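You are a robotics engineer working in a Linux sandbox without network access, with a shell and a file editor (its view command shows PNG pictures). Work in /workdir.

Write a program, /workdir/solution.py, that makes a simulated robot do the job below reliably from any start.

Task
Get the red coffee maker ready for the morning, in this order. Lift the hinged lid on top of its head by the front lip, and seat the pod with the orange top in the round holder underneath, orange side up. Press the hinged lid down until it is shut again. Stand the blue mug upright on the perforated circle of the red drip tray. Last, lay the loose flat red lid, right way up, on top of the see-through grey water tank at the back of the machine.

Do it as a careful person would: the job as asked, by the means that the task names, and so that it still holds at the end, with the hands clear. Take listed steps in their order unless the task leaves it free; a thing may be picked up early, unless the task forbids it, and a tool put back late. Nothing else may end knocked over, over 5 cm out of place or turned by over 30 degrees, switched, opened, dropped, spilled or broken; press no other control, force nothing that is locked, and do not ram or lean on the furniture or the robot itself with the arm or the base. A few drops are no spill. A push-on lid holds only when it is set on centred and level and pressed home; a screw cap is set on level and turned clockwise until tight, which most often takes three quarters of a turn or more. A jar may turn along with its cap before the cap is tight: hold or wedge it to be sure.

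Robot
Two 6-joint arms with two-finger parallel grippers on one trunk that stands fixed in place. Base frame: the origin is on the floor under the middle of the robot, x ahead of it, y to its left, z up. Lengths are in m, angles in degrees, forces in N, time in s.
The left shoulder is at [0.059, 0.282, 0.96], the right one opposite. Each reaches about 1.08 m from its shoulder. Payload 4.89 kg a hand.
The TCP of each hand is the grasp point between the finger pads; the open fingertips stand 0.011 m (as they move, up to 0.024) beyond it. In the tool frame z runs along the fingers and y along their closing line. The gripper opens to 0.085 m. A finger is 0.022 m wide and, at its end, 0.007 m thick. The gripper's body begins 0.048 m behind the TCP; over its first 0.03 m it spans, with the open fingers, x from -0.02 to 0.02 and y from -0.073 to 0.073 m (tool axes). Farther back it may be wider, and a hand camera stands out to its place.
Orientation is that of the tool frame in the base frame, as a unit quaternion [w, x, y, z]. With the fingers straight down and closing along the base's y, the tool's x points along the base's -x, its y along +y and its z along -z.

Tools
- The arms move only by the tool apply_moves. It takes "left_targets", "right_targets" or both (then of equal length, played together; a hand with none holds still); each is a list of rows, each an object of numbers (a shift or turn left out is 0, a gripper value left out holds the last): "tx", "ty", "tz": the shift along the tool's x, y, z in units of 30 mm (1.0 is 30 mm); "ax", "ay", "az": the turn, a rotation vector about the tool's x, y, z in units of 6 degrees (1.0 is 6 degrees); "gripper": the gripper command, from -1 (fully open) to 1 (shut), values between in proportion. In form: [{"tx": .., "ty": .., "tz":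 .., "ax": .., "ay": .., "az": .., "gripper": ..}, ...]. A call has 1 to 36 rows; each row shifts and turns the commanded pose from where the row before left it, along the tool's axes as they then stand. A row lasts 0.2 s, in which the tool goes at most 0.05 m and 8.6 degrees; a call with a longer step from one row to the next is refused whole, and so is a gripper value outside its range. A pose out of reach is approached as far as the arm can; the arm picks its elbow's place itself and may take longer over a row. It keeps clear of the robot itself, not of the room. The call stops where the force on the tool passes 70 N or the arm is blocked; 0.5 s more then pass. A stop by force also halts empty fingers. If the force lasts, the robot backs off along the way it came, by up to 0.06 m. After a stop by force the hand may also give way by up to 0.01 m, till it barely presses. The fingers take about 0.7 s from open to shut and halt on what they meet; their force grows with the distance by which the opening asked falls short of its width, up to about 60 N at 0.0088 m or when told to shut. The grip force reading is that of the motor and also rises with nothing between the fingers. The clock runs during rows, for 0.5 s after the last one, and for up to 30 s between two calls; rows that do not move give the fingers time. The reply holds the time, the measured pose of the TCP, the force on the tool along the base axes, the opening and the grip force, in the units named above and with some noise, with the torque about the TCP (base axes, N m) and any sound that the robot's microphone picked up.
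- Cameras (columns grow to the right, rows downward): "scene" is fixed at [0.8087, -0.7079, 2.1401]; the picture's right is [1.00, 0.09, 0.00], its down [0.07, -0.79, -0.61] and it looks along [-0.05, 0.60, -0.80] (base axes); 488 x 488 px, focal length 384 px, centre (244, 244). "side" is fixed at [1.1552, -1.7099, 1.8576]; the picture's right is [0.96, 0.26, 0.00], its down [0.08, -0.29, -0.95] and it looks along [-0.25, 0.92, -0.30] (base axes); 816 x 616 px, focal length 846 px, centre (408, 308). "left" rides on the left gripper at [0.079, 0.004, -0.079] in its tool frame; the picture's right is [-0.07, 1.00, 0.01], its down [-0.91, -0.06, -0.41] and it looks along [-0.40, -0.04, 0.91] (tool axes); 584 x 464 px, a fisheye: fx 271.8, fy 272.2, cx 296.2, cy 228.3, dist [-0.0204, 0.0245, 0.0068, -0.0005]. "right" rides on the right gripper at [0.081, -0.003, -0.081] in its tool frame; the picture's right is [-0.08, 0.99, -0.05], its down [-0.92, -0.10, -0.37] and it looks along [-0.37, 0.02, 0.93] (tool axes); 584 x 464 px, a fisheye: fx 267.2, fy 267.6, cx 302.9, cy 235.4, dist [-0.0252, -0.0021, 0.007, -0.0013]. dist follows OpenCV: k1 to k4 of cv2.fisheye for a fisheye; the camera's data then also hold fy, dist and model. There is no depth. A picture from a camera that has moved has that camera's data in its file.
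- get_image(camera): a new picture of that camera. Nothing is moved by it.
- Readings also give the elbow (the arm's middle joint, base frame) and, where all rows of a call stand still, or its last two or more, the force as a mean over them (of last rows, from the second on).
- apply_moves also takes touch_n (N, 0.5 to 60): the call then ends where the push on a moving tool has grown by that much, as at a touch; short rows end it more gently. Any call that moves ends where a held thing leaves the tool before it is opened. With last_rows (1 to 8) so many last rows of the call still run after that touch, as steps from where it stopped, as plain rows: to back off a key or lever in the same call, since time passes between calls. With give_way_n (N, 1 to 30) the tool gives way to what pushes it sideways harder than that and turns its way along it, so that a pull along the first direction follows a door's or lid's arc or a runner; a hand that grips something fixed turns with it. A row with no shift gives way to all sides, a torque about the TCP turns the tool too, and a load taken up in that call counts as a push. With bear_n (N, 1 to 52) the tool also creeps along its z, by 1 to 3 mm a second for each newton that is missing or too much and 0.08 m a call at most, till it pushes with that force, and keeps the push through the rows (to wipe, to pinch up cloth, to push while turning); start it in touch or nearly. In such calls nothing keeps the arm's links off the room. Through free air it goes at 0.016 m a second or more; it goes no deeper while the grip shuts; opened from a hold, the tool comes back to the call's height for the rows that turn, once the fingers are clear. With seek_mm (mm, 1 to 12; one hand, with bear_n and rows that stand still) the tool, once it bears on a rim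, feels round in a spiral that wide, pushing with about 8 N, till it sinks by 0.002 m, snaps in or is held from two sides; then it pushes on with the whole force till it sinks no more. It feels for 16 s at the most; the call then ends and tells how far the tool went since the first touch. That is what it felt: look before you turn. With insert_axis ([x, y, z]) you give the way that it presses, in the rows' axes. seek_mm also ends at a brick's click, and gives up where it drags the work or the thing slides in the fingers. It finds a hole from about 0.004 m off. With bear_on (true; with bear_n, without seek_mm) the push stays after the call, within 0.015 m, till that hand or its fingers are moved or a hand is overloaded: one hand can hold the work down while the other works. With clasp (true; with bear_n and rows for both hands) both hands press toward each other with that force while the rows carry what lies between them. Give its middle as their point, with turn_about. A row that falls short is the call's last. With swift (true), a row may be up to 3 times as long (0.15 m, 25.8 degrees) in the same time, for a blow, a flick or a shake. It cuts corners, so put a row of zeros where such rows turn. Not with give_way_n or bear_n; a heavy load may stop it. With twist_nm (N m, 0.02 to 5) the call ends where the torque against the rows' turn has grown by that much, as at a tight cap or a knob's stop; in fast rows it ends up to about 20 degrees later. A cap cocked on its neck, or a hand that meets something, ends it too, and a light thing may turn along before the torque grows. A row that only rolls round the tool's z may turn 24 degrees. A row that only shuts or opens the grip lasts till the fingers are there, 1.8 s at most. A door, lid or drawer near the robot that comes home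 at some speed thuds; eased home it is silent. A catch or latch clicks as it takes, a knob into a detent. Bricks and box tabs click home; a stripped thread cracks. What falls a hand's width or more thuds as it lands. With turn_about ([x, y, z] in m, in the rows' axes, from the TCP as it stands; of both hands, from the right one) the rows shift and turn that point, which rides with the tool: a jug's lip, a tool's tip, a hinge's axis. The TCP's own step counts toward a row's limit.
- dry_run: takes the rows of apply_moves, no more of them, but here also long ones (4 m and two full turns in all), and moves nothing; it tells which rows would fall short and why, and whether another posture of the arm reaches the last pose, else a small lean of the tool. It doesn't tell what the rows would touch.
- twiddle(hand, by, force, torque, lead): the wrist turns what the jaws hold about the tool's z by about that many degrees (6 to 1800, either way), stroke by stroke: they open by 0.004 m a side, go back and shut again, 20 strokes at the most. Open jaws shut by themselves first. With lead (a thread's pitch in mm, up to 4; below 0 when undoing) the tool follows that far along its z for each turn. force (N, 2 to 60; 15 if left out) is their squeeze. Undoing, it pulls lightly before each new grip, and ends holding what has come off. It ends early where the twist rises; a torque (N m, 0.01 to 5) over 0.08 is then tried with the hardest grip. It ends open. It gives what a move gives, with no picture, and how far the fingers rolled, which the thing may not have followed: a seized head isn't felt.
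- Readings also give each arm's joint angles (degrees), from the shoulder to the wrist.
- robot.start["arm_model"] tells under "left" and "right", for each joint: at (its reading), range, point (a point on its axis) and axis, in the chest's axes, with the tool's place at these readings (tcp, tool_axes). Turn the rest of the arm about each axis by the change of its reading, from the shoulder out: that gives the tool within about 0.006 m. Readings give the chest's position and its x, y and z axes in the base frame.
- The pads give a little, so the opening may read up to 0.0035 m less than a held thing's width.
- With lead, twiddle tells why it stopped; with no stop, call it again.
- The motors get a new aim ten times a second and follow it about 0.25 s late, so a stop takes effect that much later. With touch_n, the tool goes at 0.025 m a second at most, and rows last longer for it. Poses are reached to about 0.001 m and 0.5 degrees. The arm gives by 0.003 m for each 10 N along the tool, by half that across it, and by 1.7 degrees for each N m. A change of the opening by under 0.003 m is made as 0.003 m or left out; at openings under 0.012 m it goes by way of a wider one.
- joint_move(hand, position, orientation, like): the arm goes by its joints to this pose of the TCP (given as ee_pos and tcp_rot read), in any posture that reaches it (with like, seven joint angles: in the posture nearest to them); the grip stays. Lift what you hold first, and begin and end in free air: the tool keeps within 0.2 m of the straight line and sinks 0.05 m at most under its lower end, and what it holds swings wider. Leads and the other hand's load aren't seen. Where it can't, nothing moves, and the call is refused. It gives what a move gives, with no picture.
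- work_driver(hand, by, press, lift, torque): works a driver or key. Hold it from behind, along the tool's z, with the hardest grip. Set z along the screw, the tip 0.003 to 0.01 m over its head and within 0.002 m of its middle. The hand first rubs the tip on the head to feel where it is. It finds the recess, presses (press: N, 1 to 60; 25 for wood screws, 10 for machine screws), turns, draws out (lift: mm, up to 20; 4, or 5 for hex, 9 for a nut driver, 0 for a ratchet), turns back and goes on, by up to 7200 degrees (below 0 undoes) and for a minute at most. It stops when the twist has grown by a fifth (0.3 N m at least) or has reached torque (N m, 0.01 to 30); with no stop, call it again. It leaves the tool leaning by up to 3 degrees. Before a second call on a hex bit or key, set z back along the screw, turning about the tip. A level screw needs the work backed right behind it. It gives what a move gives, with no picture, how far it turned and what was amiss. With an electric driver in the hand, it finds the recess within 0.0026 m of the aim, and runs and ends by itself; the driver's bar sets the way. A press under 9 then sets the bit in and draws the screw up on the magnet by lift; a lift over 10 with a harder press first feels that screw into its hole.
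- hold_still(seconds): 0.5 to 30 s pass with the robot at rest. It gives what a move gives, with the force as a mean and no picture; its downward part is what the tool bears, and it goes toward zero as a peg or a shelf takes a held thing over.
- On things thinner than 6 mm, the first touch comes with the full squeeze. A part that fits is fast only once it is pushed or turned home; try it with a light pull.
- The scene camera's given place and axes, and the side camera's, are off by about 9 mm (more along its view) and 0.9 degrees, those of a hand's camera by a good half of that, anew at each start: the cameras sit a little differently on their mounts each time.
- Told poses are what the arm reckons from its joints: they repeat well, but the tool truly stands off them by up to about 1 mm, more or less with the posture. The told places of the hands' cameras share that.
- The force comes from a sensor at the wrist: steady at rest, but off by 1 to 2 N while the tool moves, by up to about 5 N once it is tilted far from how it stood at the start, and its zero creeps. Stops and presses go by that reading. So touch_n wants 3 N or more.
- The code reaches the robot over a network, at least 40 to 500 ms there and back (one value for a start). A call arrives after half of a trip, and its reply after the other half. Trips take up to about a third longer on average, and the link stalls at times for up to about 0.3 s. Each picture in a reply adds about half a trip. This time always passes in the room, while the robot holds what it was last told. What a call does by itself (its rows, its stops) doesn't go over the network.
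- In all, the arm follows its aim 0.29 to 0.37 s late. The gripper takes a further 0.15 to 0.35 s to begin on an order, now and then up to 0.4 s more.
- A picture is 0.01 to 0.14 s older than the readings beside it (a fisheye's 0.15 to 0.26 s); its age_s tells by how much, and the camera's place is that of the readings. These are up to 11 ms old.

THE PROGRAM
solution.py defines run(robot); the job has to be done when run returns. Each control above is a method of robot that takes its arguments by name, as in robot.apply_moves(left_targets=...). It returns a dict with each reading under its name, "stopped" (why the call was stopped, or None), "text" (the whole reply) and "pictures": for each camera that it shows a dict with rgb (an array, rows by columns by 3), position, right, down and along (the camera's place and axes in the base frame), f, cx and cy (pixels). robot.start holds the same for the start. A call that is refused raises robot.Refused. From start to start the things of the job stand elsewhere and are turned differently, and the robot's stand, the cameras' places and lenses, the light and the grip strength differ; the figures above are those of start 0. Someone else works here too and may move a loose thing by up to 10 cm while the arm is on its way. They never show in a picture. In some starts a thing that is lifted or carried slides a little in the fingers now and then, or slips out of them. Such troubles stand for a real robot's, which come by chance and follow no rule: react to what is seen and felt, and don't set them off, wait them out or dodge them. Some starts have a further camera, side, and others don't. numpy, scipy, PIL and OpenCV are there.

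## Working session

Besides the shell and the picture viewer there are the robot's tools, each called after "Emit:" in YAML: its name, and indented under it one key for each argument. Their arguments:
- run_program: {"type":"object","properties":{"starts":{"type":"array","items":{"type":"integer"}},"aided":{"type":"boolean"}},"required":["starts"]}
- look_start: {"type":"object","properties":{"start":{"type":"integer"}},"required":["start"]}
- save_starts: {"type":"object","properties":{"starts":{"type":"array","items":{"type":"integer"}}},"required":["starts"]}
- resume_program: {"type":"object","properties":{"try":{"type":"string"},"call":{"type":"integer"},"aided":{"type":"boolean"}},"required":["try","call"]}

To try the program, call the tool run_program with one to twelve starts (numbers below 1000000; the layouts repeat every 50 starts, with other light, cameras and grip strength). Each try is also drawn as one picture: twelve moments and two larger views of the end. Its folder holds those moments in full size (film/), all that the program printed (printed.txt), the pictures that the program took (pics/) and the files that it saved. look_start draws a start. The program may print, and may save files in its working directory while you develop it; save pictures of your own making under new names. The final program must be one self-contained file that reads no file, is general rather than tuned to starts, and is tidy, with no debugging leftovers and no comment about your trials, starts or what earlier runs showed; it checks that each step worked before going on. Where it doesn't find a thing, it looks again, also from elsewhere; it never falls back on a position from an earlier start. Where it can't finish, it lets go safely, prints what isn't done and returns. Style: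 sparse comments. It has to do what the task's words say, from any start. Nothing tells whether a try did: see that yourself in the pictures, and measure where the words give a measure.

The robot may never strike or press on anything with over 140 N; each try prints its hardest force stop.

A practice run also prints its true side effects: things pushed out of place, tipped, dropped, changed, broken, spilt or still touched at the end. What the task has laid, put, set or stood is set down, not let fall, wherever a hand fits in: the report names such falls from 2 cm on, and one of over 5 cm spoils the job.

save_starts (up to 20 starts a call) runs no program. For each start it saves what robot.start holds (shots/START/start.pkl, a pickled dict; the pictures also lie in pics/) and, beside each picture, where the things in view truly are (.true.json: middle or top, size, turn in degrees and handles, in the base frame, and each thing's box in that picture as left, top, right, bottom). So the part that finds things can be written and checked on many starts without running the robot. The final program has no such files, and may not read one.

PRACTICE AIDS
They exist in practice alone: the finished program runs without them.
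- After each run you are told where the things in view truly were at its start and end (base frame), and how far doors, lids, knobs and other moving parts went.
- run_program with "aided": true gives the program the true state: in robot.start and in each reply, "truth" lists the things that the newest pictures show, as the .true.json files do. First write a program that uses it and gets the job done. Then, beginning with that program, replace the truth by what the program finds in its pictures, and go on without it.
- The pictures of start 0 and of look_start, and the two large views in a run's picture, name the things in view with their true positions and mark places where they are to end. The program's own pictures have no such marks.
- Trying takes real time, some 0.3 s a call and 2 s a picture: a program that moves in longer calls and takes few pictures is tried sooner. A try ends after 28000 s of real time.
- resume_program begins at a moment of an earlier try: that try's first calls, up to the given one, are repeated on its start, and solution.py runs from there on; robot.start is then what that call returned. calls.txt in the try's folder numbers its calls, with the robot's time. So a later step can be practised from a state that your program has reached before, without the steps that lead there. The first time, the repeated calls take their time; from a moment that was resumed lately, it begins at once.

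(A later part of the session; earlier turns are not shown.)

View /workdir/runs/038_start102/film.png

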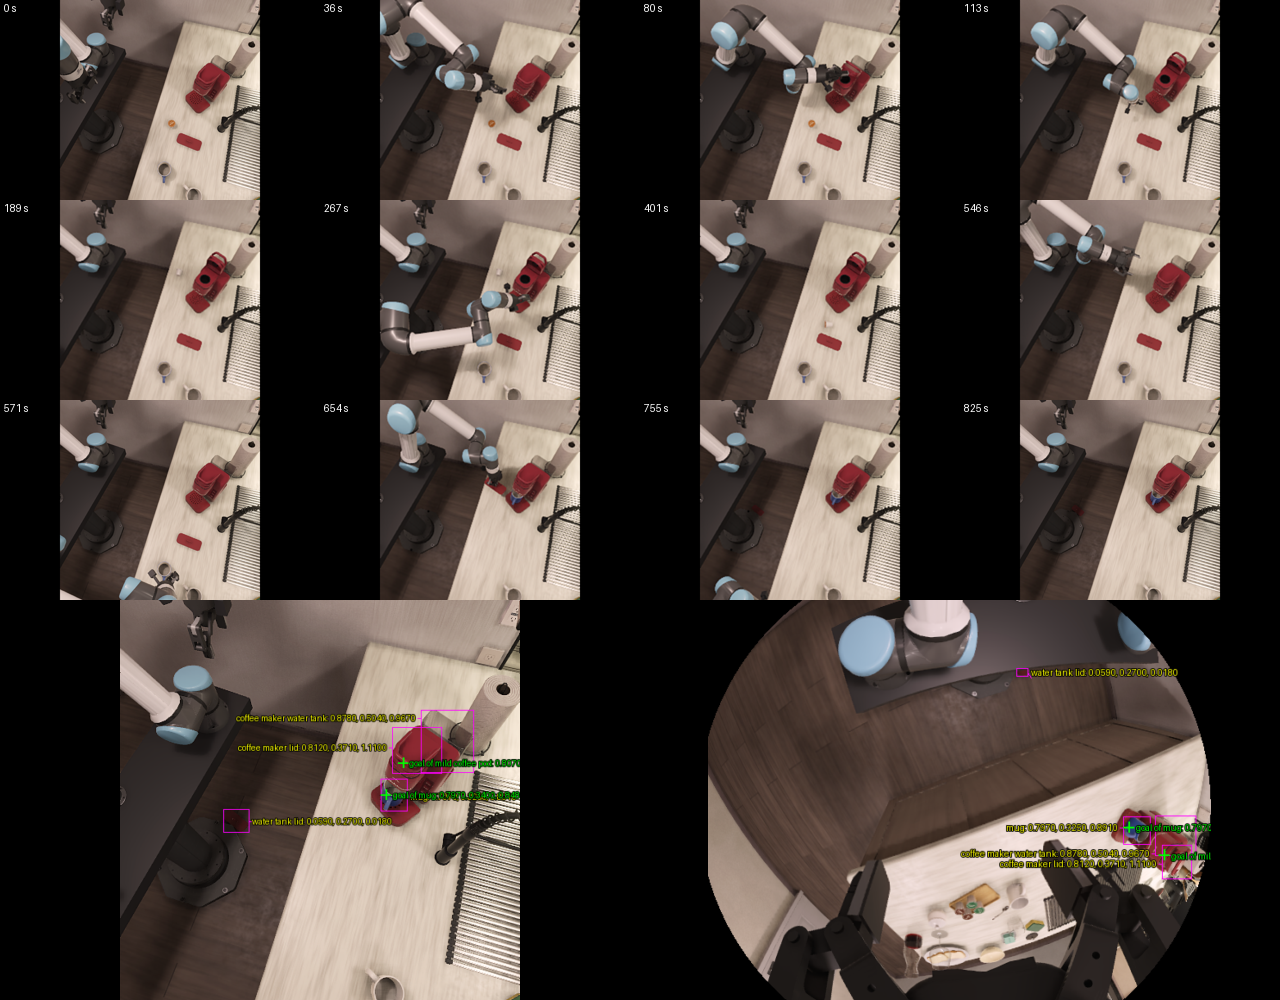

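```bash
cd /workdir/dev; wc -l parts/*.py; cat parts/60_job.py
```

```text
   95 parts/00_head.py
  186 parts/10_kin.py
  108 parts/20_arm.py
  319 parts/30_vision.py
  274 parts/40_things.py
  213 parts/50_find.py
  353 parts/60_job.py
  388 parts/70_carry.py
 1936 total

# ---------------------------------------------------------------- the job

def shortfall(value, wanted):
    """0 at or above the wanted value, rising to 1 at zero."""
    return np.clip(1 - value / wanted, 0, None) ** 2


def backed(T, distance):
    return T @ pose((0, 0, -distance))


class Job:
    def __init__(self, robot):
        self.robot = robot
        self.reply = dict(robot.start)
        self.mounts = {name: np.zeros(6) for name in robot.start["pictures"]}
        self.arms = {side: Arm(side, self) for side in SIDES}
        self.machine = self.tray = self.main = self.plan = None
        self.things = []
        self.caution, self.clicks = 0.0, 0

    def call(self, control, **arguments):
        try:
            reply = getattr(self.robot, control)(**arguments)
        except self.robot.Refused as refusal:
            raise Trouble(f"{control} was refused: {refusal}") from refusal
        self.reply.update(reply)
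        self.clicks += "click" in reply["text"]
        return reply

    def space(self, without=None, lid=True, top=0.0):
        """What to keep clear of; top lowers the counter."""
        space = Space()
        chest = pose(self.reply["chest position"])
        space.add(chest, (-0.2, -0.6, -1.0), (0.2, 0.6, -0.14))
        space.add(chest, (-0.2, -0.1, -1.0), (0.1, 0.1, 0.75))
        space.extra = self.caution
        if self.machine is not None:
            self.machine.add_to(space, lid, top)
            self.tray.add_to(space)
        for thing in self.things:
            if thing is not without and thing.T is not None:
                thing.add_to(space)
        return space

    def park(self, arm):
        if np.abs(arm.joints[1:5] - REST[1:5]).max() > 3:
            options = np.array([(swing, *REST[1:]) for swing in (-10, -25, 5, -40)])
            clear = arm.clearance(options, self.space(), alone=True)
            arm.travel(options[np.argmax(np.minimum(clear, 0.06))], self.space())

    def nearest_arms(self, point):
        return sorted(self.arms.values(), key=lambda arm: np.linalg.norm(arm.kin.base - point))

    # ------------------------------------------------------------ looking

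    def picture(self, name):
        picture = self.call("get_image", camera=name)["pictures"][name]
        balls = []
        for arm in self.arms.values():
            centres, radii = arm.kin.balls(arm.joints, hand_balls(arm.gap))
            balls += list(np.column_stack([centres[0], radii + 0.005])[:ARM_BALLS + 3 if arm.side == name else None])
        arm = self.arms.get(name)
        return View(name, picture, self.mounts[name], arm and arm.tcp, arm and arm.gap, balls)

    def viewpoint(self, arm, target, azimuth, elevation, distance, margin=0.035, unlike=()):
        """(cost, joint angles) for the reachable view of the target that is nearest to the wanted one."""
        wanted = level(azimuth) * np.cos(np.radians(elevation)) + UP * np.sin(np.radians(elevation))
        rolls = np.array([pose(R=turn(UP, roll) @ turn((1, 0, 0), -11)) for roll in range(0, 360, 30)]) @ inverse(arm.eye)
        poses, costs = [], []
        for a in azimuth + np.array([0, -15, 15, -32, 32, -55, 55]):
            for e in np.clip(elevation + np.array([0, -12, 12, -26]), 0, 85):
                R = tool_axes(a + 180, 90 - e)
                for factor in (1.0, 0.85, 1.25, 1.6):
                    poses.append(pose(target - R[:, 2] * distance * factor, R) @ rolls)
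                    costs += [np.linalg.norm(R[:, 2] + wanted) * 3 + abs(np.log(factor)) * 4] * len(rolls)
        poses = np.vstack(poses)
        clear, q = arm.rate(poses, self.space(), hand_balls(FULL_GAP))
        costs = costs + np.abs(q - arm.joints).max(1) / 150 + shortfall(arm.kin.slack(q), 12)
        for view in unlike:
            costs += np.clip(poses[:, :3, 0] @ view.tcp[:3, 0], 0, 1) * 1.2
        costs[clear < margin] = np.inf
        return costs.min(), q[np.argmin(costs)]

    def look(self, arm, target, azimuth, elevation, distance, **options):
        """A picture of the target from about that direction, or None if the arm can't get there."""
        cost, q = self.viewpoint(arm, target, azimuth, elevation, distance, **options)
        if not np.isfinite(cost):
            return None
        self.park(arm.other)
        arm.travel(q, self.space(), gap=FULL_GAP)
        return self.picture(arm.side)

    def look_from_base(self, target, elevation, distance, swing=0.0, arms=None, **options):
        for arm in arms or self.nearest_arms(target):
            view = self.look(arm, target, heading(arm.kin.base - target) + swing, elevation, distance, **options)
            if view is not None:
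                return view
        return None

    def first_sight(self):
        for _ in range(2):
            for name in ("scene", "side", *SIDES):
                if name in self.mounts:
                    view = self.picture(name)
                    machine = guess_machine(view)
                    if machine is not None:
                        return machine, view
            for arm in self.arms.values():
                self.park(arm)
        raise Trouble("no camera shows the coffee maker")

    def survey(self):
        """Measures the machine and the tray, and with them how the cameras truly sit."""
        rough = [self.picture(side) for side in SIDES]
        for view in rough:
            view.mount[:] = mount_from_fingers(view)
        expected = {name: mount.copy() for name, mount in self.mounts.items()}
        machine, first = self.first_sight()
        machine, views, middle = place_machine(machine, rough + [first], first), [], (0.02, -0.02, 0.17)
        self.main = arm = self.nearest_arms(machine.at(middle))[0]
        for swing, elevation in ((-10, 30), (45, 35), (-20, 10), (5, 58), (55, 15)):
            self.machine, self.tray = machine, Tray(machine)
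            self.caution = (0.06, 0.035, 0.02)[min(len(views), 2)]
            view = self.look_from_base(machine.at(middle), elevation, 0.32 + 3 * self.caution, swing, [arm], unlike=views[-2:])
            views += [view] if view else []
            if len(views) <= 2:
                machine = place_machine(machine, views + rough + [first] * (len(views) < 2))
            if len(views) == 2:
                machine = find_lid_angle(machine, views)
        if len(views) < 2:
            raise Trouble("no hand can get a view of the coffee maker")
        machine = find_lid_angle(place_machine(machine, views), views)
        aim_camera(first, machine)
        views, tray = views + rough + [first], Tray(machine)
        for reaches in ((16, 12, 9, 7, 5), (8, 5, 4, 3, 2.5, 2.5)):
            machine, fit = fit_machine(machine, tray, views, [0.03, 0.03, 0.03, 8.0, 0.04, 5.0], reaches, expected)
            tray, _ = fit_tray(machine, Tray(machine), views, search=True)
        self.machine, self.tray = machine, tray
        self.note("survey", fit)
        if fit.share < 0.35:
            raise Trouble("the pictures don't fit the coffee maker's shape")
        self.caution = 0.0
        self.things = self.pod, self.mug, self.tank_lid = [kind(machine.scale) for kind in (Pod, Mug, TankLid)]
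        for thing in self.things:
            fits = [fit for view in views if (fit := find_thing(thing, view, machine, tray))]
            if fits:
                thing.T = max(fits, key=lambda fit: fit.count).T

    def recheck_machine(self, views, cover=(), lid_moved=False):
        """It stands loose, so its place is measured anew."""
        if lid_moved:
            self.machine = find_lid_angle(self.machine, views)
        for reaches, spread in (((7, 5, 3, 2.5), 0.001), ((35, 25, 18, 12, 8, 5, 3, 2.5), 0.02)):
            spreads = [spread, spread, 1e-5, 400 * spread, 1e-5, 4.0]
            machine, fit = fit_machine(self.machine, self.tray, views, spreads, reaches, cover=cover)
            if fit.share > 0.45:
                self.machine = machine
                self.note("recheck", fit)
                return
        self.note("recheck failed", fit)

    def recheck_tray(self):
        views = [self.look_from_base(self.tray.circle(), 35, 0.3, swing, [self.main]) for swing in (0, 35)]
        tray, fit = fit_tray(self.machine, self.tray, [*filter(None, views), self.picture("scene")], search=True)
        self.note("tray", fit, (tray.circle() - self.tray.circle()) * 1000)
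        if fit.share > 0.35:
            self.tray = tray

    def check_lid(self):
        """The hinged lid's angle."""
        target = self.machine.at((0, -0.04, 0.28))
        view = self.look(self.main, target, self.machine.yaw - 155, 12, 0.3)
        self.recheck_machine([self.picture("scene"), view or self.picture(self.main.side)], lid_moved=True)
        return self.machine.angle

    def notice_moves(self, view, but):
        for thing in self.things[self.things.index(but) + 1:]:
            fit = find_thing(thing, view, self.machine, self.tray)
            if fit and (thing.T is None or apart(fit.T, thing.T)[0] > 0.025 and fit.share > 1.4 * thing.least_share):
                self.note("NOTICED", thing.name, fit, (thing, fit.T))
                thing.T = fit.T

    def likely_places(self, thing):
        for name in ("scene", *SIDES):
            view = self.picture(name)
            self.notice_moves(view, thing)
            fit = find_thing(thing, view, self.machine, self.tray)
            if fit:
                yield fit.T[:3, 3]
            if name == "scene" and thing.T is not None:
                yield thing.T[:3, 3]
            yield from hints(thing, view, self.machine, self.tray)[:2]
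        for v in (-0.35, -0.65, -0.95, -0.1, 0.2):
            yield apply(self.machine.along_counter, np.array([-0.12, v, 0]) * self.machine.scale)

    def locate_fallen(self, view):
        pod = self.pod
        pixel = spot_fallen(pod, view, self.machine, self.space(without=pod))
        if pixel is None:
            return False
        middles = [view.on_plane(pixel, z + pod.height / 2) for z in (self.machine.counter, self.tray.circle()[2])]
        pod.T = pose(middles[0])
        views = [self.look_from_base(middles[0], elevation, 0.23, swing) for swing, elevation in ((-50, 45), (0, 75), (50, 45))]
        score, pod.T = fit_fallen(pod, [view, *filter(None, views)], middles - UP * pod.height / 2)
        self.note("LYING", score * 100, pod)
        return score > 0.45

    def locate(self, thing):
        """Finds the thing on the counter and measures it from close by."""
        for tries, place in enumerate(self.likely_places(thing)):
            swing = (0, 35, -35)[tries % 3]
            for _ in range(2):
                target = np.array([*place[:2], self.machine.counter + thing.seen_at])
                view = self.look_from_base(target, 48, 0.29, swing)
                fit = view and find_thing(thing, view, self.machine, self.tray)
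                if not fit:
                    break
                thing.T, moved, place = fit.T, np.linalg.norm((fit.T[:3, 3] - place)[:2]), fit.T[:3, 3]
                if moved < 0.08:
                    break
            if fit:
                if thing is self.mug:
                    views = [view] + [self.look_from_base(target, elevation, 0.28, swing + 35, [self.arms[view.name]]) or view
                                      for elevation in (25, 78)]
                    fit = fit_standing(thing, fit.T, views[:2], [], (9, 6, 4, 3, 2.5))
                    thing.size = fit.size
                    thing.T = turn_to_handle(thing, fit.T, views + [self.picture("scene")])
                self.note("located", fit, thing)
                return
            if view and thing is self.pod and self.locate_fallen(view):
                return
        thing.T = None
        raise Trouble(f"the {thing.name} is nowhere to be seen")

    # ------------------------------------------------------------ the hinged lid

    def best_course(self, courses, gap):
        """Of the courses (cost, lid angles, tool poses), the poses that the arm follows with most ease."""
        m, arm, best = self.machine, self.main, (np.inf, None)
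        space, hand, lid = self.space(lid=False), hand_balls(gap, tips=False), Space()
        lid.add(np.eye(4), (-0.049, -0.124, 0.297), (0.049, 0.0, 0.345), 0.025, m.scale)
        for cost, angles, poses in courses:
            clear, q = arm.rate([backed(poses[0], 0.05), *poses, backed(poses[-1], 0.05)], space, hand)
            if clear.min() < 0.004 or np.abs(np.diff(q, axis=0)).max() > 50:
                continue
            off_lid = min((lid.distance(apply(inverse(m.lid_frame(angle)) @ T, hand[:5, :3])) - hand[:5, 3]).min()
                          for angle, T in zip(angles, poses))
            cost += 2 * shortfall(arm.kin.slack(q).min(), 12) + 2 * shortfall(min(off_lid, clear.min()), 0.02)
            if off_lid > 0.004 and cost < best[0]:
                best = cost, poses
        if best[1] is None:
            raise Trouble("the hinged lid is out of reach")
        self.note("course", best[0])
        return best[1]

    def sweeps(self, point, contact, rolls, angles, pitches):
        """Courses that keep a point of the fingers on a point of the lid while it turns.

        The tool comes in from the front left and is pitched about the hinge's direction;
        pitches holds (first, last, cost) options. contact gives the finger point from the tool's axes.
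        """
        m = self.machine
        places = [apply(m.lid_frame(angle), point * m.scale) for angle in angles]
        for azimuth, roll, (first, last, cost) in product(range(20, 101, 10), rolls, pitches):
            R = tool_axes(azimuth, 90, roll)
            poses = [pose(place, m.T[:3, :3] @ turn((-1, 0, 0), pitch) @ R) @ pose(-contact(R))
                     for place, pitch in zip(places, np.linspace(first, last, len(angles)))]
            yield cost + abs(azimuth - 70) / 30, angles, poses

    def reach_in(self, poses, gap):
        """Brings the fingers to the lid; tells whether they got there."""
        arm = self.main
        self.park(arm.other)
        arm.travel(backed(poses[0], 0.05), self.space(), gap=gap)
        arm.follow([backed(poses[0], 0.01)], 0.025, touch_n=5)
        arm.follow(poses, 0.008, touch_n=5)
        self.note("in", arm.force, apart(arm.tcp, poses[-1]))
        return apart(arm.tcp, poses[-1])[0] < 0.004

    def lift_lip(self, higher):
        """Slips one finger under the lip, twists it to free the catch (a pull would tip the machine) and lifts."""
        m, gap, twist = self.machine, 0.08, 45.0
        first = m.angle * (m.angle > 1.5)
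        angles = [first, first, *np.linspace(first, 41, 9)]
        stages = [(0.003, 0.0005, 0), (0.011, 0.002, 0)] + [(0.011, 0.002, twist)] * 9

        def course(azimuth, roll):
            R = tool_axes(azimuth, 90, roll)
            edge = (m.RECESS - m.RECESS_RADIUS * R[:, 2]) * m.scale + UP * higher
            lower_tip = pose((0, -np.sign(R[2, 1]) * (gap / 2 + 0.0035), tip_reach(gap)))
            poses = [m.lid_frame(angle) @ pose(edge + depth * R[:, 2] + up * UP, R @ turn(UP, -twisted)) @ inverse(lower_tip)
                     for angle, (depth, up, twisted) in zip(angles, stages)]
            return abs(azimuth - 52) / 10, angles, poses

        poses = self.best_course((course(*way) for way in product((42, 47, 52, 57), (-90, 90))), gap)
        if self.reach_in(poses[:2], gap):
            fingertip = apply(poses[1], (0, -np.sign(poses[1][2, 1]) * (gap / 2 + 0.0035), 0))
            about = pose(fingertip, poses[1][:3, :3])
            self.main.follow([about @ pose(R=turn(UP, -part)) @ inverse(about) @ poses[1]
                              for part in np.linspace(0, twist, 16)], 0.02, 12)
            self.note("twisted", self.main.force)
            self.main.follow(poses[3:], 0.02, touch_n=10)
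            self.note("swept", self.main.force, apart(self.main.tcp, poses[-1]))

    def raise_lid(self):
        """Pushes the half open lid on from below its lip."""
        def on_tips(R):
            return np.array([0.009 * R[1, 0] / max(abs(R[1, 0]), 0.2), -0.002 * np.sign(R[2, 1]), tip_reach(0)])

        pitches = [(pitch, pitch, abs(pitch - 10) / 20) for pitch in (10, 0, -10)]
        angles = np.linspace(self.machine.angle - 4, 76, 9)
        poses = self.best_course(self.sweeps(Machine.LIP, on_tips, (-90, 90), angles, pitches), 0)
        if self.reach_in(poses[:1], 0):
            self.main.follow(poses[1:], 0.025, touch_n=8)

    def open_lid(self):
        for higher in (0, 0.0015, -0.0015, 0.003, -0.003, 0, 0):
            if self.machine.angle > 69:
                return
            if self.machine.angle < 25:
                self.lift_lip(higher)
            else:
                self.raise_lid()
            self.main.follow([backed(self.main.tcp, 0.05)], 0.06)
            self.check_lid()
        raise Trouble("the hinged lid does not open")

    def shut_lid(self):
        """Leads the lid down with the side of the shut fingers and presses until the catch takes."""
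        def on_side(R):
            return np.array([-np.sign(R[2, 0]) * (0.011 + Machine.BAR_RADIUS * self.machine.scale), 0, tip_reach(0) - 0.015])

        arm = self.main
        for step in (0.002, 0.004, 0.007):
            m, clicks = self.machine, self.clicks
            pitches = [(max(m.angle + lead, 5), 5, (27 - lead) / 25) for lead in (22, 7, -8, -23, -35)]
            poses = self.best_course(self.sweeps(m.BAR, on_side, (0, 180), np.linspace(m.angle + 7, 5, 14), pitches), 0)
            stopped = not self.reach_in(poses[:1], 0) or arm.follow(poses[1:], 0.025, touch_n=12)
            pushed = np.zeros(3)
            while not stopped and self.clicks == clicks and pushed[2] > -0.06:
                shift = arm.force * (1e-4, 1e-4, 0) * (arm.force[2] > 15) - UP * step
                stopped = arm.follow([shifted(arm.tcp, shift)])
                pushed += shift
            self.note("pressed", arm.force, pushed * 1000, (arm.tcp[:3, 3] - poses[-1][:3, 3]) * 1000)
            if not stopped:  # the arm has given way, so its aim lies deeper than it reads
                arm.follow([shifted(arm.tcp, -pushed)], 0.03)
            self.note("eased", arm.force)
            arm.follow([shifted(arm.tcp, UP * 0.014), backed(shifted(arm.tcp, UP * 0.017), 0.05)], 0.05)
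            if self.check_lid() < (0.8 if self.clicks == clicks else 2.0):
                return
        raise Trouble("the hinged lid does not stay shut")
```

```bash
cd /workdir/dev; cat parts/70_carry.py
```

```text
    # ------------------------------------------------------------ carrying

    def carry_path(self, plan, thing, held, start, end):
        """Stretches of the held thing's poses from start to end, low over the counter for as long as may be."""
        arm, hand, balls = plan.arm, hand_balls(plan.grasp.width, tips=False), thing.balls()
        space, roomier = self.space(without=thing), self.space(without=thing, top=-0.03)

        def coordinates(T):
            return np.concatenate([T[:3, 3] * 100, np.degrees(rotvec(T[:3, :3] @ end[:3, :3].T))])

        def poses(line):
            T = np.tile(np.eye(4), (len(line), 1, 1))
            T[:, :3, 3] = line[:, :3] / 100
            T[:, :3, :3] = Rotation.from_rotvec(line[:, 3:], degrees=True).as_matrix() @ end[:3, :3]
            return T

        def clearance(line):
            T = poses(line)
            centres = balls[:, :3] @ T[:, :3, :3].transpose(0, 2, 1) + T[:, None, :3, 3]
            return np.minimum(arm.rate(T @ inverse(held), space, hand)[0], (roomier.distance(centres) - balls[:, 3]).min(1))

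        first, last = coordinates(start), coordinates(end)
        if (clearance(np.array([first, last])) < (-0.02, -0.004)).any():
            return []
        stops = [first, last]
        if abs(last[2] - first[2]) > 10:
            bottom, top = sorted(stops, key=lambda stop: stop[2])
            outward = unit((arm.kin.base - top[:3] / 100) * (1, 1, 0))
            for distance in (0, 11, 14, 17, 22):
                high = top + np.concatenate([outward * distance, np.zeros(3)])
                low = np.concatenate([high[:2], bottom[2:3], high[3:]])
                if clearance(line_between(low, high)).min() > 0.024:
                    stops[1:1] = (low, high) if top is last else (high, low)
                    break
        lower = np.min(stops, 0) - (15, 15, 0, 0, 0, 25)
        upper = np.max(stops, 0) + (15, 15, 18, 0, 0, 25)
        stretches = []
        for a, b in zip(stops, stops[1:]):
            corners = find_path(clearance, a, b, lower, upper, 0.022)
            if corners is None:
                return []
            line = np.vstack([line_between(c, d)[1:] for c, d in zip(corners, corners[1:])])
            stretches += np.array_split(poses(line), len(line) // 8 + 1)
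        return stretches

    def plans(self, thing, source, goals):
        """The ways to take the thing and set it down at one of the goals, best first."""
        space, grasps, goals, plans = self.space(without=thing), thing.grasps(), np.array(goals), []
        roomier, lift, rise = self.space(thing, top=-0.03), self.lift_at(thing, source), self.lift_at(thing, goals[0])

        def rate(arm, poses, width, height):
            stages = np.stack([poses, poses @ pose((0, 0, -HOVER)), pose(UP * height) @ poses], 1)
            usable = np.flatnonzero(np.abs(poses[:, 2, 1]) < 0.22)
            usable = usable[(arm.kin.slack(arm.kin.solve(stages[usable])) > 4).reshape(-1, 3).all(1)]
            hand = np.vstack([hand_balls(width, tips=False), hand_balls(width + WIDER, tips=False)[5:]])
            clear, q = arm.rate(stages[usable], space, hand)
            clear, q = clear.reshape(-1, 3).min(1), q.reshape(-1, 3, 6)
            cost = 5 * shortfall(clear, 0.02) + 5 * shortfall(arm.kin.slack(q).min(1), 18)
            good = (clear > 0.002) & (np.ptp(q, axis=1).max(1) < 50)
            return usable[good], cost[good], q[good, 0]

        for arm in self.arms.values():
            for width in sorted({grasp.width for grasp in grasps}):
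                alike = [grasp for grasp in grasps if grasp.width == width]
                tools = np.array([grasp.T for grasp in alike])
                picks, pick_cost, pick_q = rate(arm, source @ tools, width, lift)
                tips = np.array([apply(T, fingertips(width + WIDER)) for T in source @ tools[picks]]).reshape(-1, 8, 3)
                pick_cost += 8 * shortfall(np.maximum(roomier.distance(tips).min(1), 0), 0.003) * (not self.raised(source))
                for end, cost, q in zip(*rate(arm, (goals[None] @ tools[picks, None]).reshape(-1, 4, 4), width, rise)):
                    i, goal = divmod(end, len(goals))
                    grasp, swing = alike[picks[i]], np.abs(q - pick_q[i]).max()
                    if swing < 170:
                        plans.append(Plan(grasp.cost + pick_cost[i] + cost + swing / 90, arm, grasp, goals[goal]))
        return sorted(plans, key=lambda plan: plan.cost)

    def plan_transfer(self, thing, source, goals):
        plans = self.plans(thing, source, goals)
        for plan in plans[:3] + plans[3::max(len(plans) // 12, 1)][:6]:
            if self.carry_path(plan, thing, inverse(plan.grasp.T), self.over(thing, source), self.over(thing, plan.goal)):
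                return plan
        return None

    def free_spots(self, thing, spots):
        """Those of the poses on the counter where the thing has room."""
        space, balls = self.space(without=thing), thing.balls()
        outline = np.vstack([ball[:3] * (1, 1, 0) + CIRCLE[::3] * ball[3] + UP * 0.025 for ball in balls])
        return [spot for spot in spots if self.machine.on_counter(apply(spot, outline), 0.055)
                and space.distance(apply(spot, outline)).min() > 0.024]

    def stopovers(self, thing):
        m = self.machine
        places = apply(m.along_counter, np.array(list(product((-0.2, -0.12, -0.04), (-0.3, -0.4, -0.5), (0,)))) * m.scale)
        return self.free_spots(thing, [pose(place, turn(UP, yaw)) for place in places for yaw in thing.stopover_yaws])

    def plan_righting(self, pod):
        """The way to stand the fallen pod up on a free spot, or else to lay it so that this can be done next."""
        spots = sorted(self.stopovers(pod), key=lambda spot: apart(spot, pod.T)[0])[:4]
        plan = self.plan_transfer(pod, pod.T, [T for spot in spots for T in spun(spot, pod.yaws)])
        if plan and plan.cost < 6:
            return plan
        for spot in spots:
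            handy = [T for T in spot @ pod.lying if any(p.cost < 4 for p in self.plans(pod, T, spun(spot, pod.yaws)))]
            laying = handy and self.plan_transfer(pod, pod.T, [U for T in handy for U in spun(T, pod.yaws)])
            if laying and laying.cost < min(plan.cost if plan else 9, 9):
                return laying
        return plan if plan and plan.cost < 9 else None

    def drag_out(self, thing):
        """Draws a thing that the fingers can't get round into the open, under their shut tips."""
        space, roomier = self.space(without=thing), self.space(without=thing, top=-0.1)
        middle = apply(thing.T, UP * thing.height / 2)
        way = max(CIRCLE, key=lambda way: roomier.distance(middle + np.outer((0.01, 0.025, 0.04, 0.06), way)).sum()) * 0.06
        crest = np.array([*middle[:2], apply(thing.T, thing.body)[:, 2].max()])
        poses = [pose(crest - min(fingertips(0) * (1, 0, 1) @ R.T, key=lambda corner: corner[2]), R)
                 for R in (tool_axes(azimuth, tilt, 180) for azimuth in range(0, 360, 15) for tilt in (15, 30, 45, 60))]
        courses = np.array([[backed(shifted(T, UP * 0.008), HOVER), shifted(T, UP * 0.008), T, shifted(T, way)] for T in poses])
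        clear = {arm: arm.rate(courses, space, hand_balls(0, tips=False))[0].reshape(-1, 4).min(1) for arm in self.arms.values()}
        arm = max(clear, key=lambda arm: clear[arm].max())
        if clear[arm].max() > 0.002:
            hover, above, contact, _ = courses[clear[arm].argmax()]
            self.park(arm.other)
            arm.travel(hover, self.space(), gap=0)
            if not arm.follow([above], 0.025, touch_n=5) and arm.follow([shifted(contact, -UP * 0.012)], 0.005, touch_n=4):
                self.note("PUT drag", arm.force, (arm.tcp[:3, 3] - contact[:3, 3]) * 1000)
                arm.follow([shifted(arm.tcp, way)], 0.025, touch_n=12)
            arm.follow([backed(shifted(arm.tcp, UP * 0.008), HOVER)], 0.05)

    def plan_stopover(self, thing, goals, limit):
        """The way to a free spot on the counter from which the thing gets to its goal at under that cost."""
        ranked = []
        for spot in self.stopovers(thing):
            onward = [plan for plan in self.plans(thing, spot, goals)[:1] if plan.cost < limit]
            alike = spun(spot, thing.symmetry)
            there = onward and self.plans(thing, thing.T, alike)[:1]
            if there:
                ranked.append((2 * onward[0].cost + there[0].cost, alike))
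        for _, alike in sorted(ranked, key=lambda entry: entry[0])[:8]:
            plan = self.plan_transfer(thing, thing.T, alike)
            if plan and self.plan_transfer(thing, plan.goal, goals):
                return plan
        return None

    def cover_for(self, thing):
        """What may hide the thing, or can't be told from it by its colour."""
        m = self.machine
        if thing is self.mug and np.linalg.norm(thing.T[:3, 3] - self.tray.circle()) < 0.08:
            return m.parts()[1:3]
        return m.parts() + m.bulk() + self.tray.parts() if thing.colour == "red" else []

    def still_there(self, arm, thing, within):
        """The thing's pose in a new picture, or None if it is not where it was."""
        view = self.picture(arm.side)
        if thing.fallen() or not thing.shows_well(view):
            return thing.T
        fit = fit_standing(thing, thing.T, [view], self.cover_for(thing), (22, 15, 10, 6, 4, 3), resize=False)
        self.note("hover", fit, apart(fit.T, thing.T))
        if fit.share > 0.6 * thing.least_share and apart(fit.T, thing.T)[0] < within:
            return fit.T
        if thing.missed_at is not None and apart(thing.missed_at, thing.T)[0] < 0.006:
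            return thing.T  # found here again since, so it only shows badly from this side
        thing.missed_at = thing.T
        return None

    def pick(self, plan, thing):
        arm, grasp = plan.arm, plan.grasp
        self.park(arm.other)
        arm.travel(backed(thing.T @ grasp.T, HOVER), self.space(), gap=grasp.width + WIDER)
        hover, seen = arm.tcp, self.still_there(arm, thing, 0.012)
        if seen is None:
            raise Trouble(f"the {thing.name} is no longer where it was")
        thing.T = seen if thing is self.tank_lid else pose(seen[:3, 3], thing.T[:3, :3])
        self.note("pick", thing)
        arm.follow([backed(thing.T @ grasp.T, 0.045), thing.T @ grasp.T], 0.025, touch_n=5)
        self.note("down", arm.force, apart(arm.tcp, thing.T @ grasp.T))
        if apart(arm.tcp, thing.T @ grasp.T)[0] > 0.005 or self.still_there(arm, thing, 0.007) is None:
            arm.follow([hover], 0.08)
            raise Trouble(f"the fingers did not get round the {thing.name}")
        thing.held = thing.first_hold = inverse(arm.tcp) @ thing.T
        arm.grip(grasp.width - thing.squeeze)
        self.note("gripped", arm.gap, arm.read("gripper_force"), arm.force)
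        self.check_hold(plan, thing, standing=True)
        thing.first_hold = thing.held
        arm.follow([shifted(arm.tcp, UP * self.lift_at(thing, thing.T))], 0.06)
        self.check_hold(plan, thing)

    def raised(self, T):
        return T[2, 3] > self.machine.counter + (0.025 if lean_of(T) < 120 else 0.06)

    def lift_at(self, thing, T):
        return thing.rise if self.raised(T) else LIFT

    def over(self, thing, T):
        return shifted(T, UP * self.lift_at(thing, T))

    def check_hold(self, plan, thing, standing=False):
        """Measures how the thing sits in the fingers; gives the picture."""
        arm = plan.arm
        thing.T = arm.tcp @ thing.held
        view = self.picture(arm.side)
        pinch = pose(apply(arm.tcp, UP * (tip_reach(plan.grasp.width) - 0.01)), turn(UP, heading(arm.tcp[:, 1]) - 90))
        guess = thing.T if thing.has_slid() else arm.tcp @ thing.first_hold
        play = np.multiply(thing.play, (1, 1, 0.2, 0.05, 0.05, 1) if standing else 1)
        fits = [fit_pose(thing, shifted(guess, -UP * sunk), [view], self.cover_for(thing), pinch, play)
                for sunk in ((0,) if standing else (0, 0.012, 0.024))]
        fit = max(fits, key=lambda fit: fit.share * (1.35 if fit is fits[0] else 1))
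        self.note("hold", fit, fit.values * np.repeat([1000, 1], 3), arm.gap, arm, (thing, fit.T))
        seen = fit.share > 0.6 * thing.least_share
        if seen:
            thing.T, thing.held = fit.T, inverse(arm.tcp) @ fit.T
        slack = arm.gap < plan.grasp.width - thing.squeeze + 0.001
        if arm.gap < 0.001 or slack and (not seen or thing.has_slid()):
            self.release(plan, thing)
            raise Trouble(f"the {thing.name} is not in the hand")
        return view

    def carry(self, plan, thing, end, fussy=False):
        """Takes the held thing over end, the last stretch by feel; gives a picture from there.

        If fussy, it gives up where the thing has slid in the fingers and the counter is nearer than the end.
        """
        arm, view = plan.arm, None
        for _ in range(3):
            stretches = self.carry_path(plan, thing, thing.held, thing.T, self.over(thing, end))
            for i, stretch in enumerate(stretches):
                ahead = 0.02 * sum(map(len, stretches[i:]))
                if fussy and thing.has_slid() and ahead > thing.T[2, 3] - self.machine.counter + 0.05:
                    return None
                path = [arm.tcp, *stretch @ inverse(thing.held)]
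                stopped = arm.follow(path, 0.025, 20, touch_n=6) if stretch is stretches[-1] else arm.follow(path, 0.15, 30)
                if stopped:
                    passed = int(np.argmin([apart(T, arm.tcp)[0] for T in path]))
                    arm.follow([path[max(passed - 1, 0)]], 0.04)
                view = self.check_hold(plan, thing)
                if stopped:
                    self.note("carry stopped", stopped)
                    break
            else:
                return view if stretches else None
        return None

    def lower(self, arm, thing, goal, offsets=()):
        """Lowers the thing until it bears; where it bears too early, tries the offsets beside the goal."""
        def above(height):
            return shifted(goal @ pose((*offset, 0)), UP * height) @ inverse(thing.held)

        drop = thing.drop * self.raised(goal)
        for offset in ((0, 0), *offsets):
            height = max(thing.T[2, 3] - goal[2, 3], drop + 0.005) + 0.003 * any(offset)
            arm.follow([shifted(arm.tcp, UP * 0.003 * any(offset)), above(height)], 0.03)
            if not arm.follow([above(drop + 0.009)], 0.02, touch_n=5):
                arm.follow([above(drop - 0.004)], 0.005, touch_n=3.5)
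            thing.T = arm.tcp @ thing.held
            self.note("lowered", self.reply["stopped"], arm.force, (thing.T[:3, 3] - goal[:3, 3]) * 1000, thing)
            if thing.T[2, 3] - goal[2, 3] < 2 * drop + 0.0045 or arm.gap < 0.001:
                return

    def put_down(self, plan, thing):
        """Lowers the held thing to the nearest free spot on the counter, unless it has sunk onto it."""
        if thing.T[2, 3] < self.machine.counter + 0.005 and lean_of(thing.T) < 8:
            return
        below = pose((*thing.T[:2, 3], self.machine.counter), turn(UP, heading(thing.T[:, 0])))
        spots = [below] + [shifted(below, way * far) for far in (0.03, 0.06, 0.1, 0.15, 0.21, 0.28) for way in CIRCLE[::4]]
        for spot in self.free_spots(thing, spots):
            tool = spot @ inverse(thing.held)
            clear, _ = plan.arm.rate([tool, backed(tool, HOVER)], self.space(without=thing),
                                     hand_balls(plan.grasp.width + WIDER, tips=False))
            if clear.min() > 0.005 and self.carry(plan, thing, spot):
                self.lower(plan.arm, thing, spot)
                return
        plan.arm.follow([shifted(plan.arm.tcp, UP * (self.machine.counter - thing.T[2, 3]))], 0.025, touch_n=5)
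        thing.T = plan.arm.tcp @ thing.held

    def release(self, plan, thing):
        thing.held = None
        plan.arm.grip(plan.grasp.width + 0.7 * WIDER)
        plan.arm.follow([backed(plan.arm.tcp, HOVER)], 0.06)

    def transfer(self, thing, goal_now, fussy):
        """Takes the thing to goal_now(view), or to a stopover if no good grasp leads there."""
        goal = goal_now()
        goals = spun(goal, thing.yaws)
        plan = direct = None if thing.fallen() else self.plan_transfer(thing, thing.T, goals)
        if thing.fallen():
            plan = self.plan_righting(thing)
        elif direct is None or direct.cost > 5.5:
            plan = self.plan_stopover(thing, goals, direct.cost - 2 if direct else np.inf) or direct
        if plan is None:
            if thing is not self.mug and not self.raised(thing.T):
                self.drag_out(thing)
            raise Trouble(f"no grasp takes the {thing.name} to its place")
        self.note("plan", thing.name, plan.cost, plan.arm.side, plan is not direct, 180 - lean_of(plan.grasp.T), plan.grasp.width)
        self.plan = plan
        self.pick(plan, thing)
        view = self.carry(plan, thing, plan.goal, fussy)
        if view is None:
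            self.note("PUT DOWN")
            self.put_down(plan, thing)
        elif plan is direct:
            self.lower(plan.arm, thing, goal_now(view) @ inverse(goal) @ plan.goal, thing.offsets)
        else:
            self.lower(plan.arm, thing, plan.goal)
        self.release(plan, thing)

    def pod_goal(self, view=None):
        if view is not None:
            self.recheck_machine([view], placed(self.pod.T, self.pod.parts(None)))
        return pose(self.machine.at(Machine.HOLDER), self.machine.T[:3, :3])

    def tray_is_gone(self, view):
        mug = [apply(self.mug.T, np.vstack([ball[:3] + 1.2 * ball[3] * BALL for ball in self.mug.balls()]))]
        shown = view.paint(self.tray.parts()) > view.hidden(self.machine.parts() + mug)
        return view.mask("red")[shown].sum() < 0.7 * shown.sum()

    def mug_goal(self, view=None):
        if view is not None and self.tray_is_gone(view) and self.tray_is_gone(self.picture("scene")):
            self.let_go()
            self.recheck_tray()
            raise Trouble("the drip tray is no longer where it was")
        return pose(self.tray.circle(), self.machine.T[:3, :3])

    def tank_goal(self, view=None):
        return pose(self.machine.at(Machine.TANK_TOP - UP * TankLid.SKIRT), self.machine.T[:3, :3])

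    def inspect(self, thing, goal):
        """Measures the thing at its goal; tells whether it is there at all."""
        arm, target = self.plan.arm, goal[:3, 3] + UP * thing.seen_at
        views = [self.picture(arm.side)]
        views += filter(None, (self.look_from_base(target, elevation, 0.24, swing, [arm]) for swing, elevation in thing.sights))
        thing.T = pose(goal[:3, 3], turn(UP, heading(thing.T[:, 0])))
        fit = fit_pose(thing, thing.T, views, self.cover_for(thing), pose(target), (0.01, 0.01, 0.005, 6, 6, 6))
        self.note("inspect", fit, (fit.T[:3, 3] - goal[:3, 3]) * 1000, (thing, fit.T))
        thing.T = fit.T
        return fit.share > 0.6 * thing.least_share

    def bring(self, thing, goal_now):
        at_goal, why = False, f"the {thing.name} does not sit right"
        for attempt in range(10):
            if not at_goal:
                self.locate(thing)
            try:
                self.transfer(thing, goal_now, fussy=attempt < 7)
            except Trouble as trouble:
                why = str(trouble)
                self.note("TROUBLE", why)
                self.let_go()
            goal = goal_now()
            at_goal = apart(thing.T, goal)[0] < 0.08 and self.inspect(thing, goal)
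            if at_goal and thing.sits_at(goal):
                return
        raise Trouble(why)

    def let_go(self):
        for thing in self.things:
            if thing.held is not None:
                self.put_down(self.plan, thing)
                self.release(self.plan, thing)

    def clear_hands(self):
        for step in (self.let_go, *(partial(self.park, arm) for arm in self.arms.values())):
            try:
                step()
            except Trouble as trouble:
                print(f"A hand is not clear: {trouble}")

    def steps(self):
        return [("find the coffee maker", self.survey),
                ("lift the hinged lid", self.open_lid),
                ("seat the pod", lambda: self.bring(self.pod, self.pod_goal)),
                ("shut the hinged lid", self.shut_lid),
                ("stand the mug on the tray", self.stand_mug),
                ("lay the lid on the tank", lambda: self.bring(self.tank_lid, self.tank_goal))]

    def stand_mug(self):
        self.recheck_tray()
        self.bring(self.mug, self.mug_goal)

    def work(self):
        steps, setbacks = self.steps(), 0
        while steps and setbacks < 3:
            try:
                steps[0][1]()
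                steps, setbacks = steps[1:], 0
            except Trouble as trouble:
                print(f"Could not {steps[0][0]}: {trouble}")
                setbacks += 1
                self.clear_hands()
        self.clear_hands()
        print("Not done: " + ", ".join(name for name, _ in steps) if steps else "The coffee maker is ready.")
```

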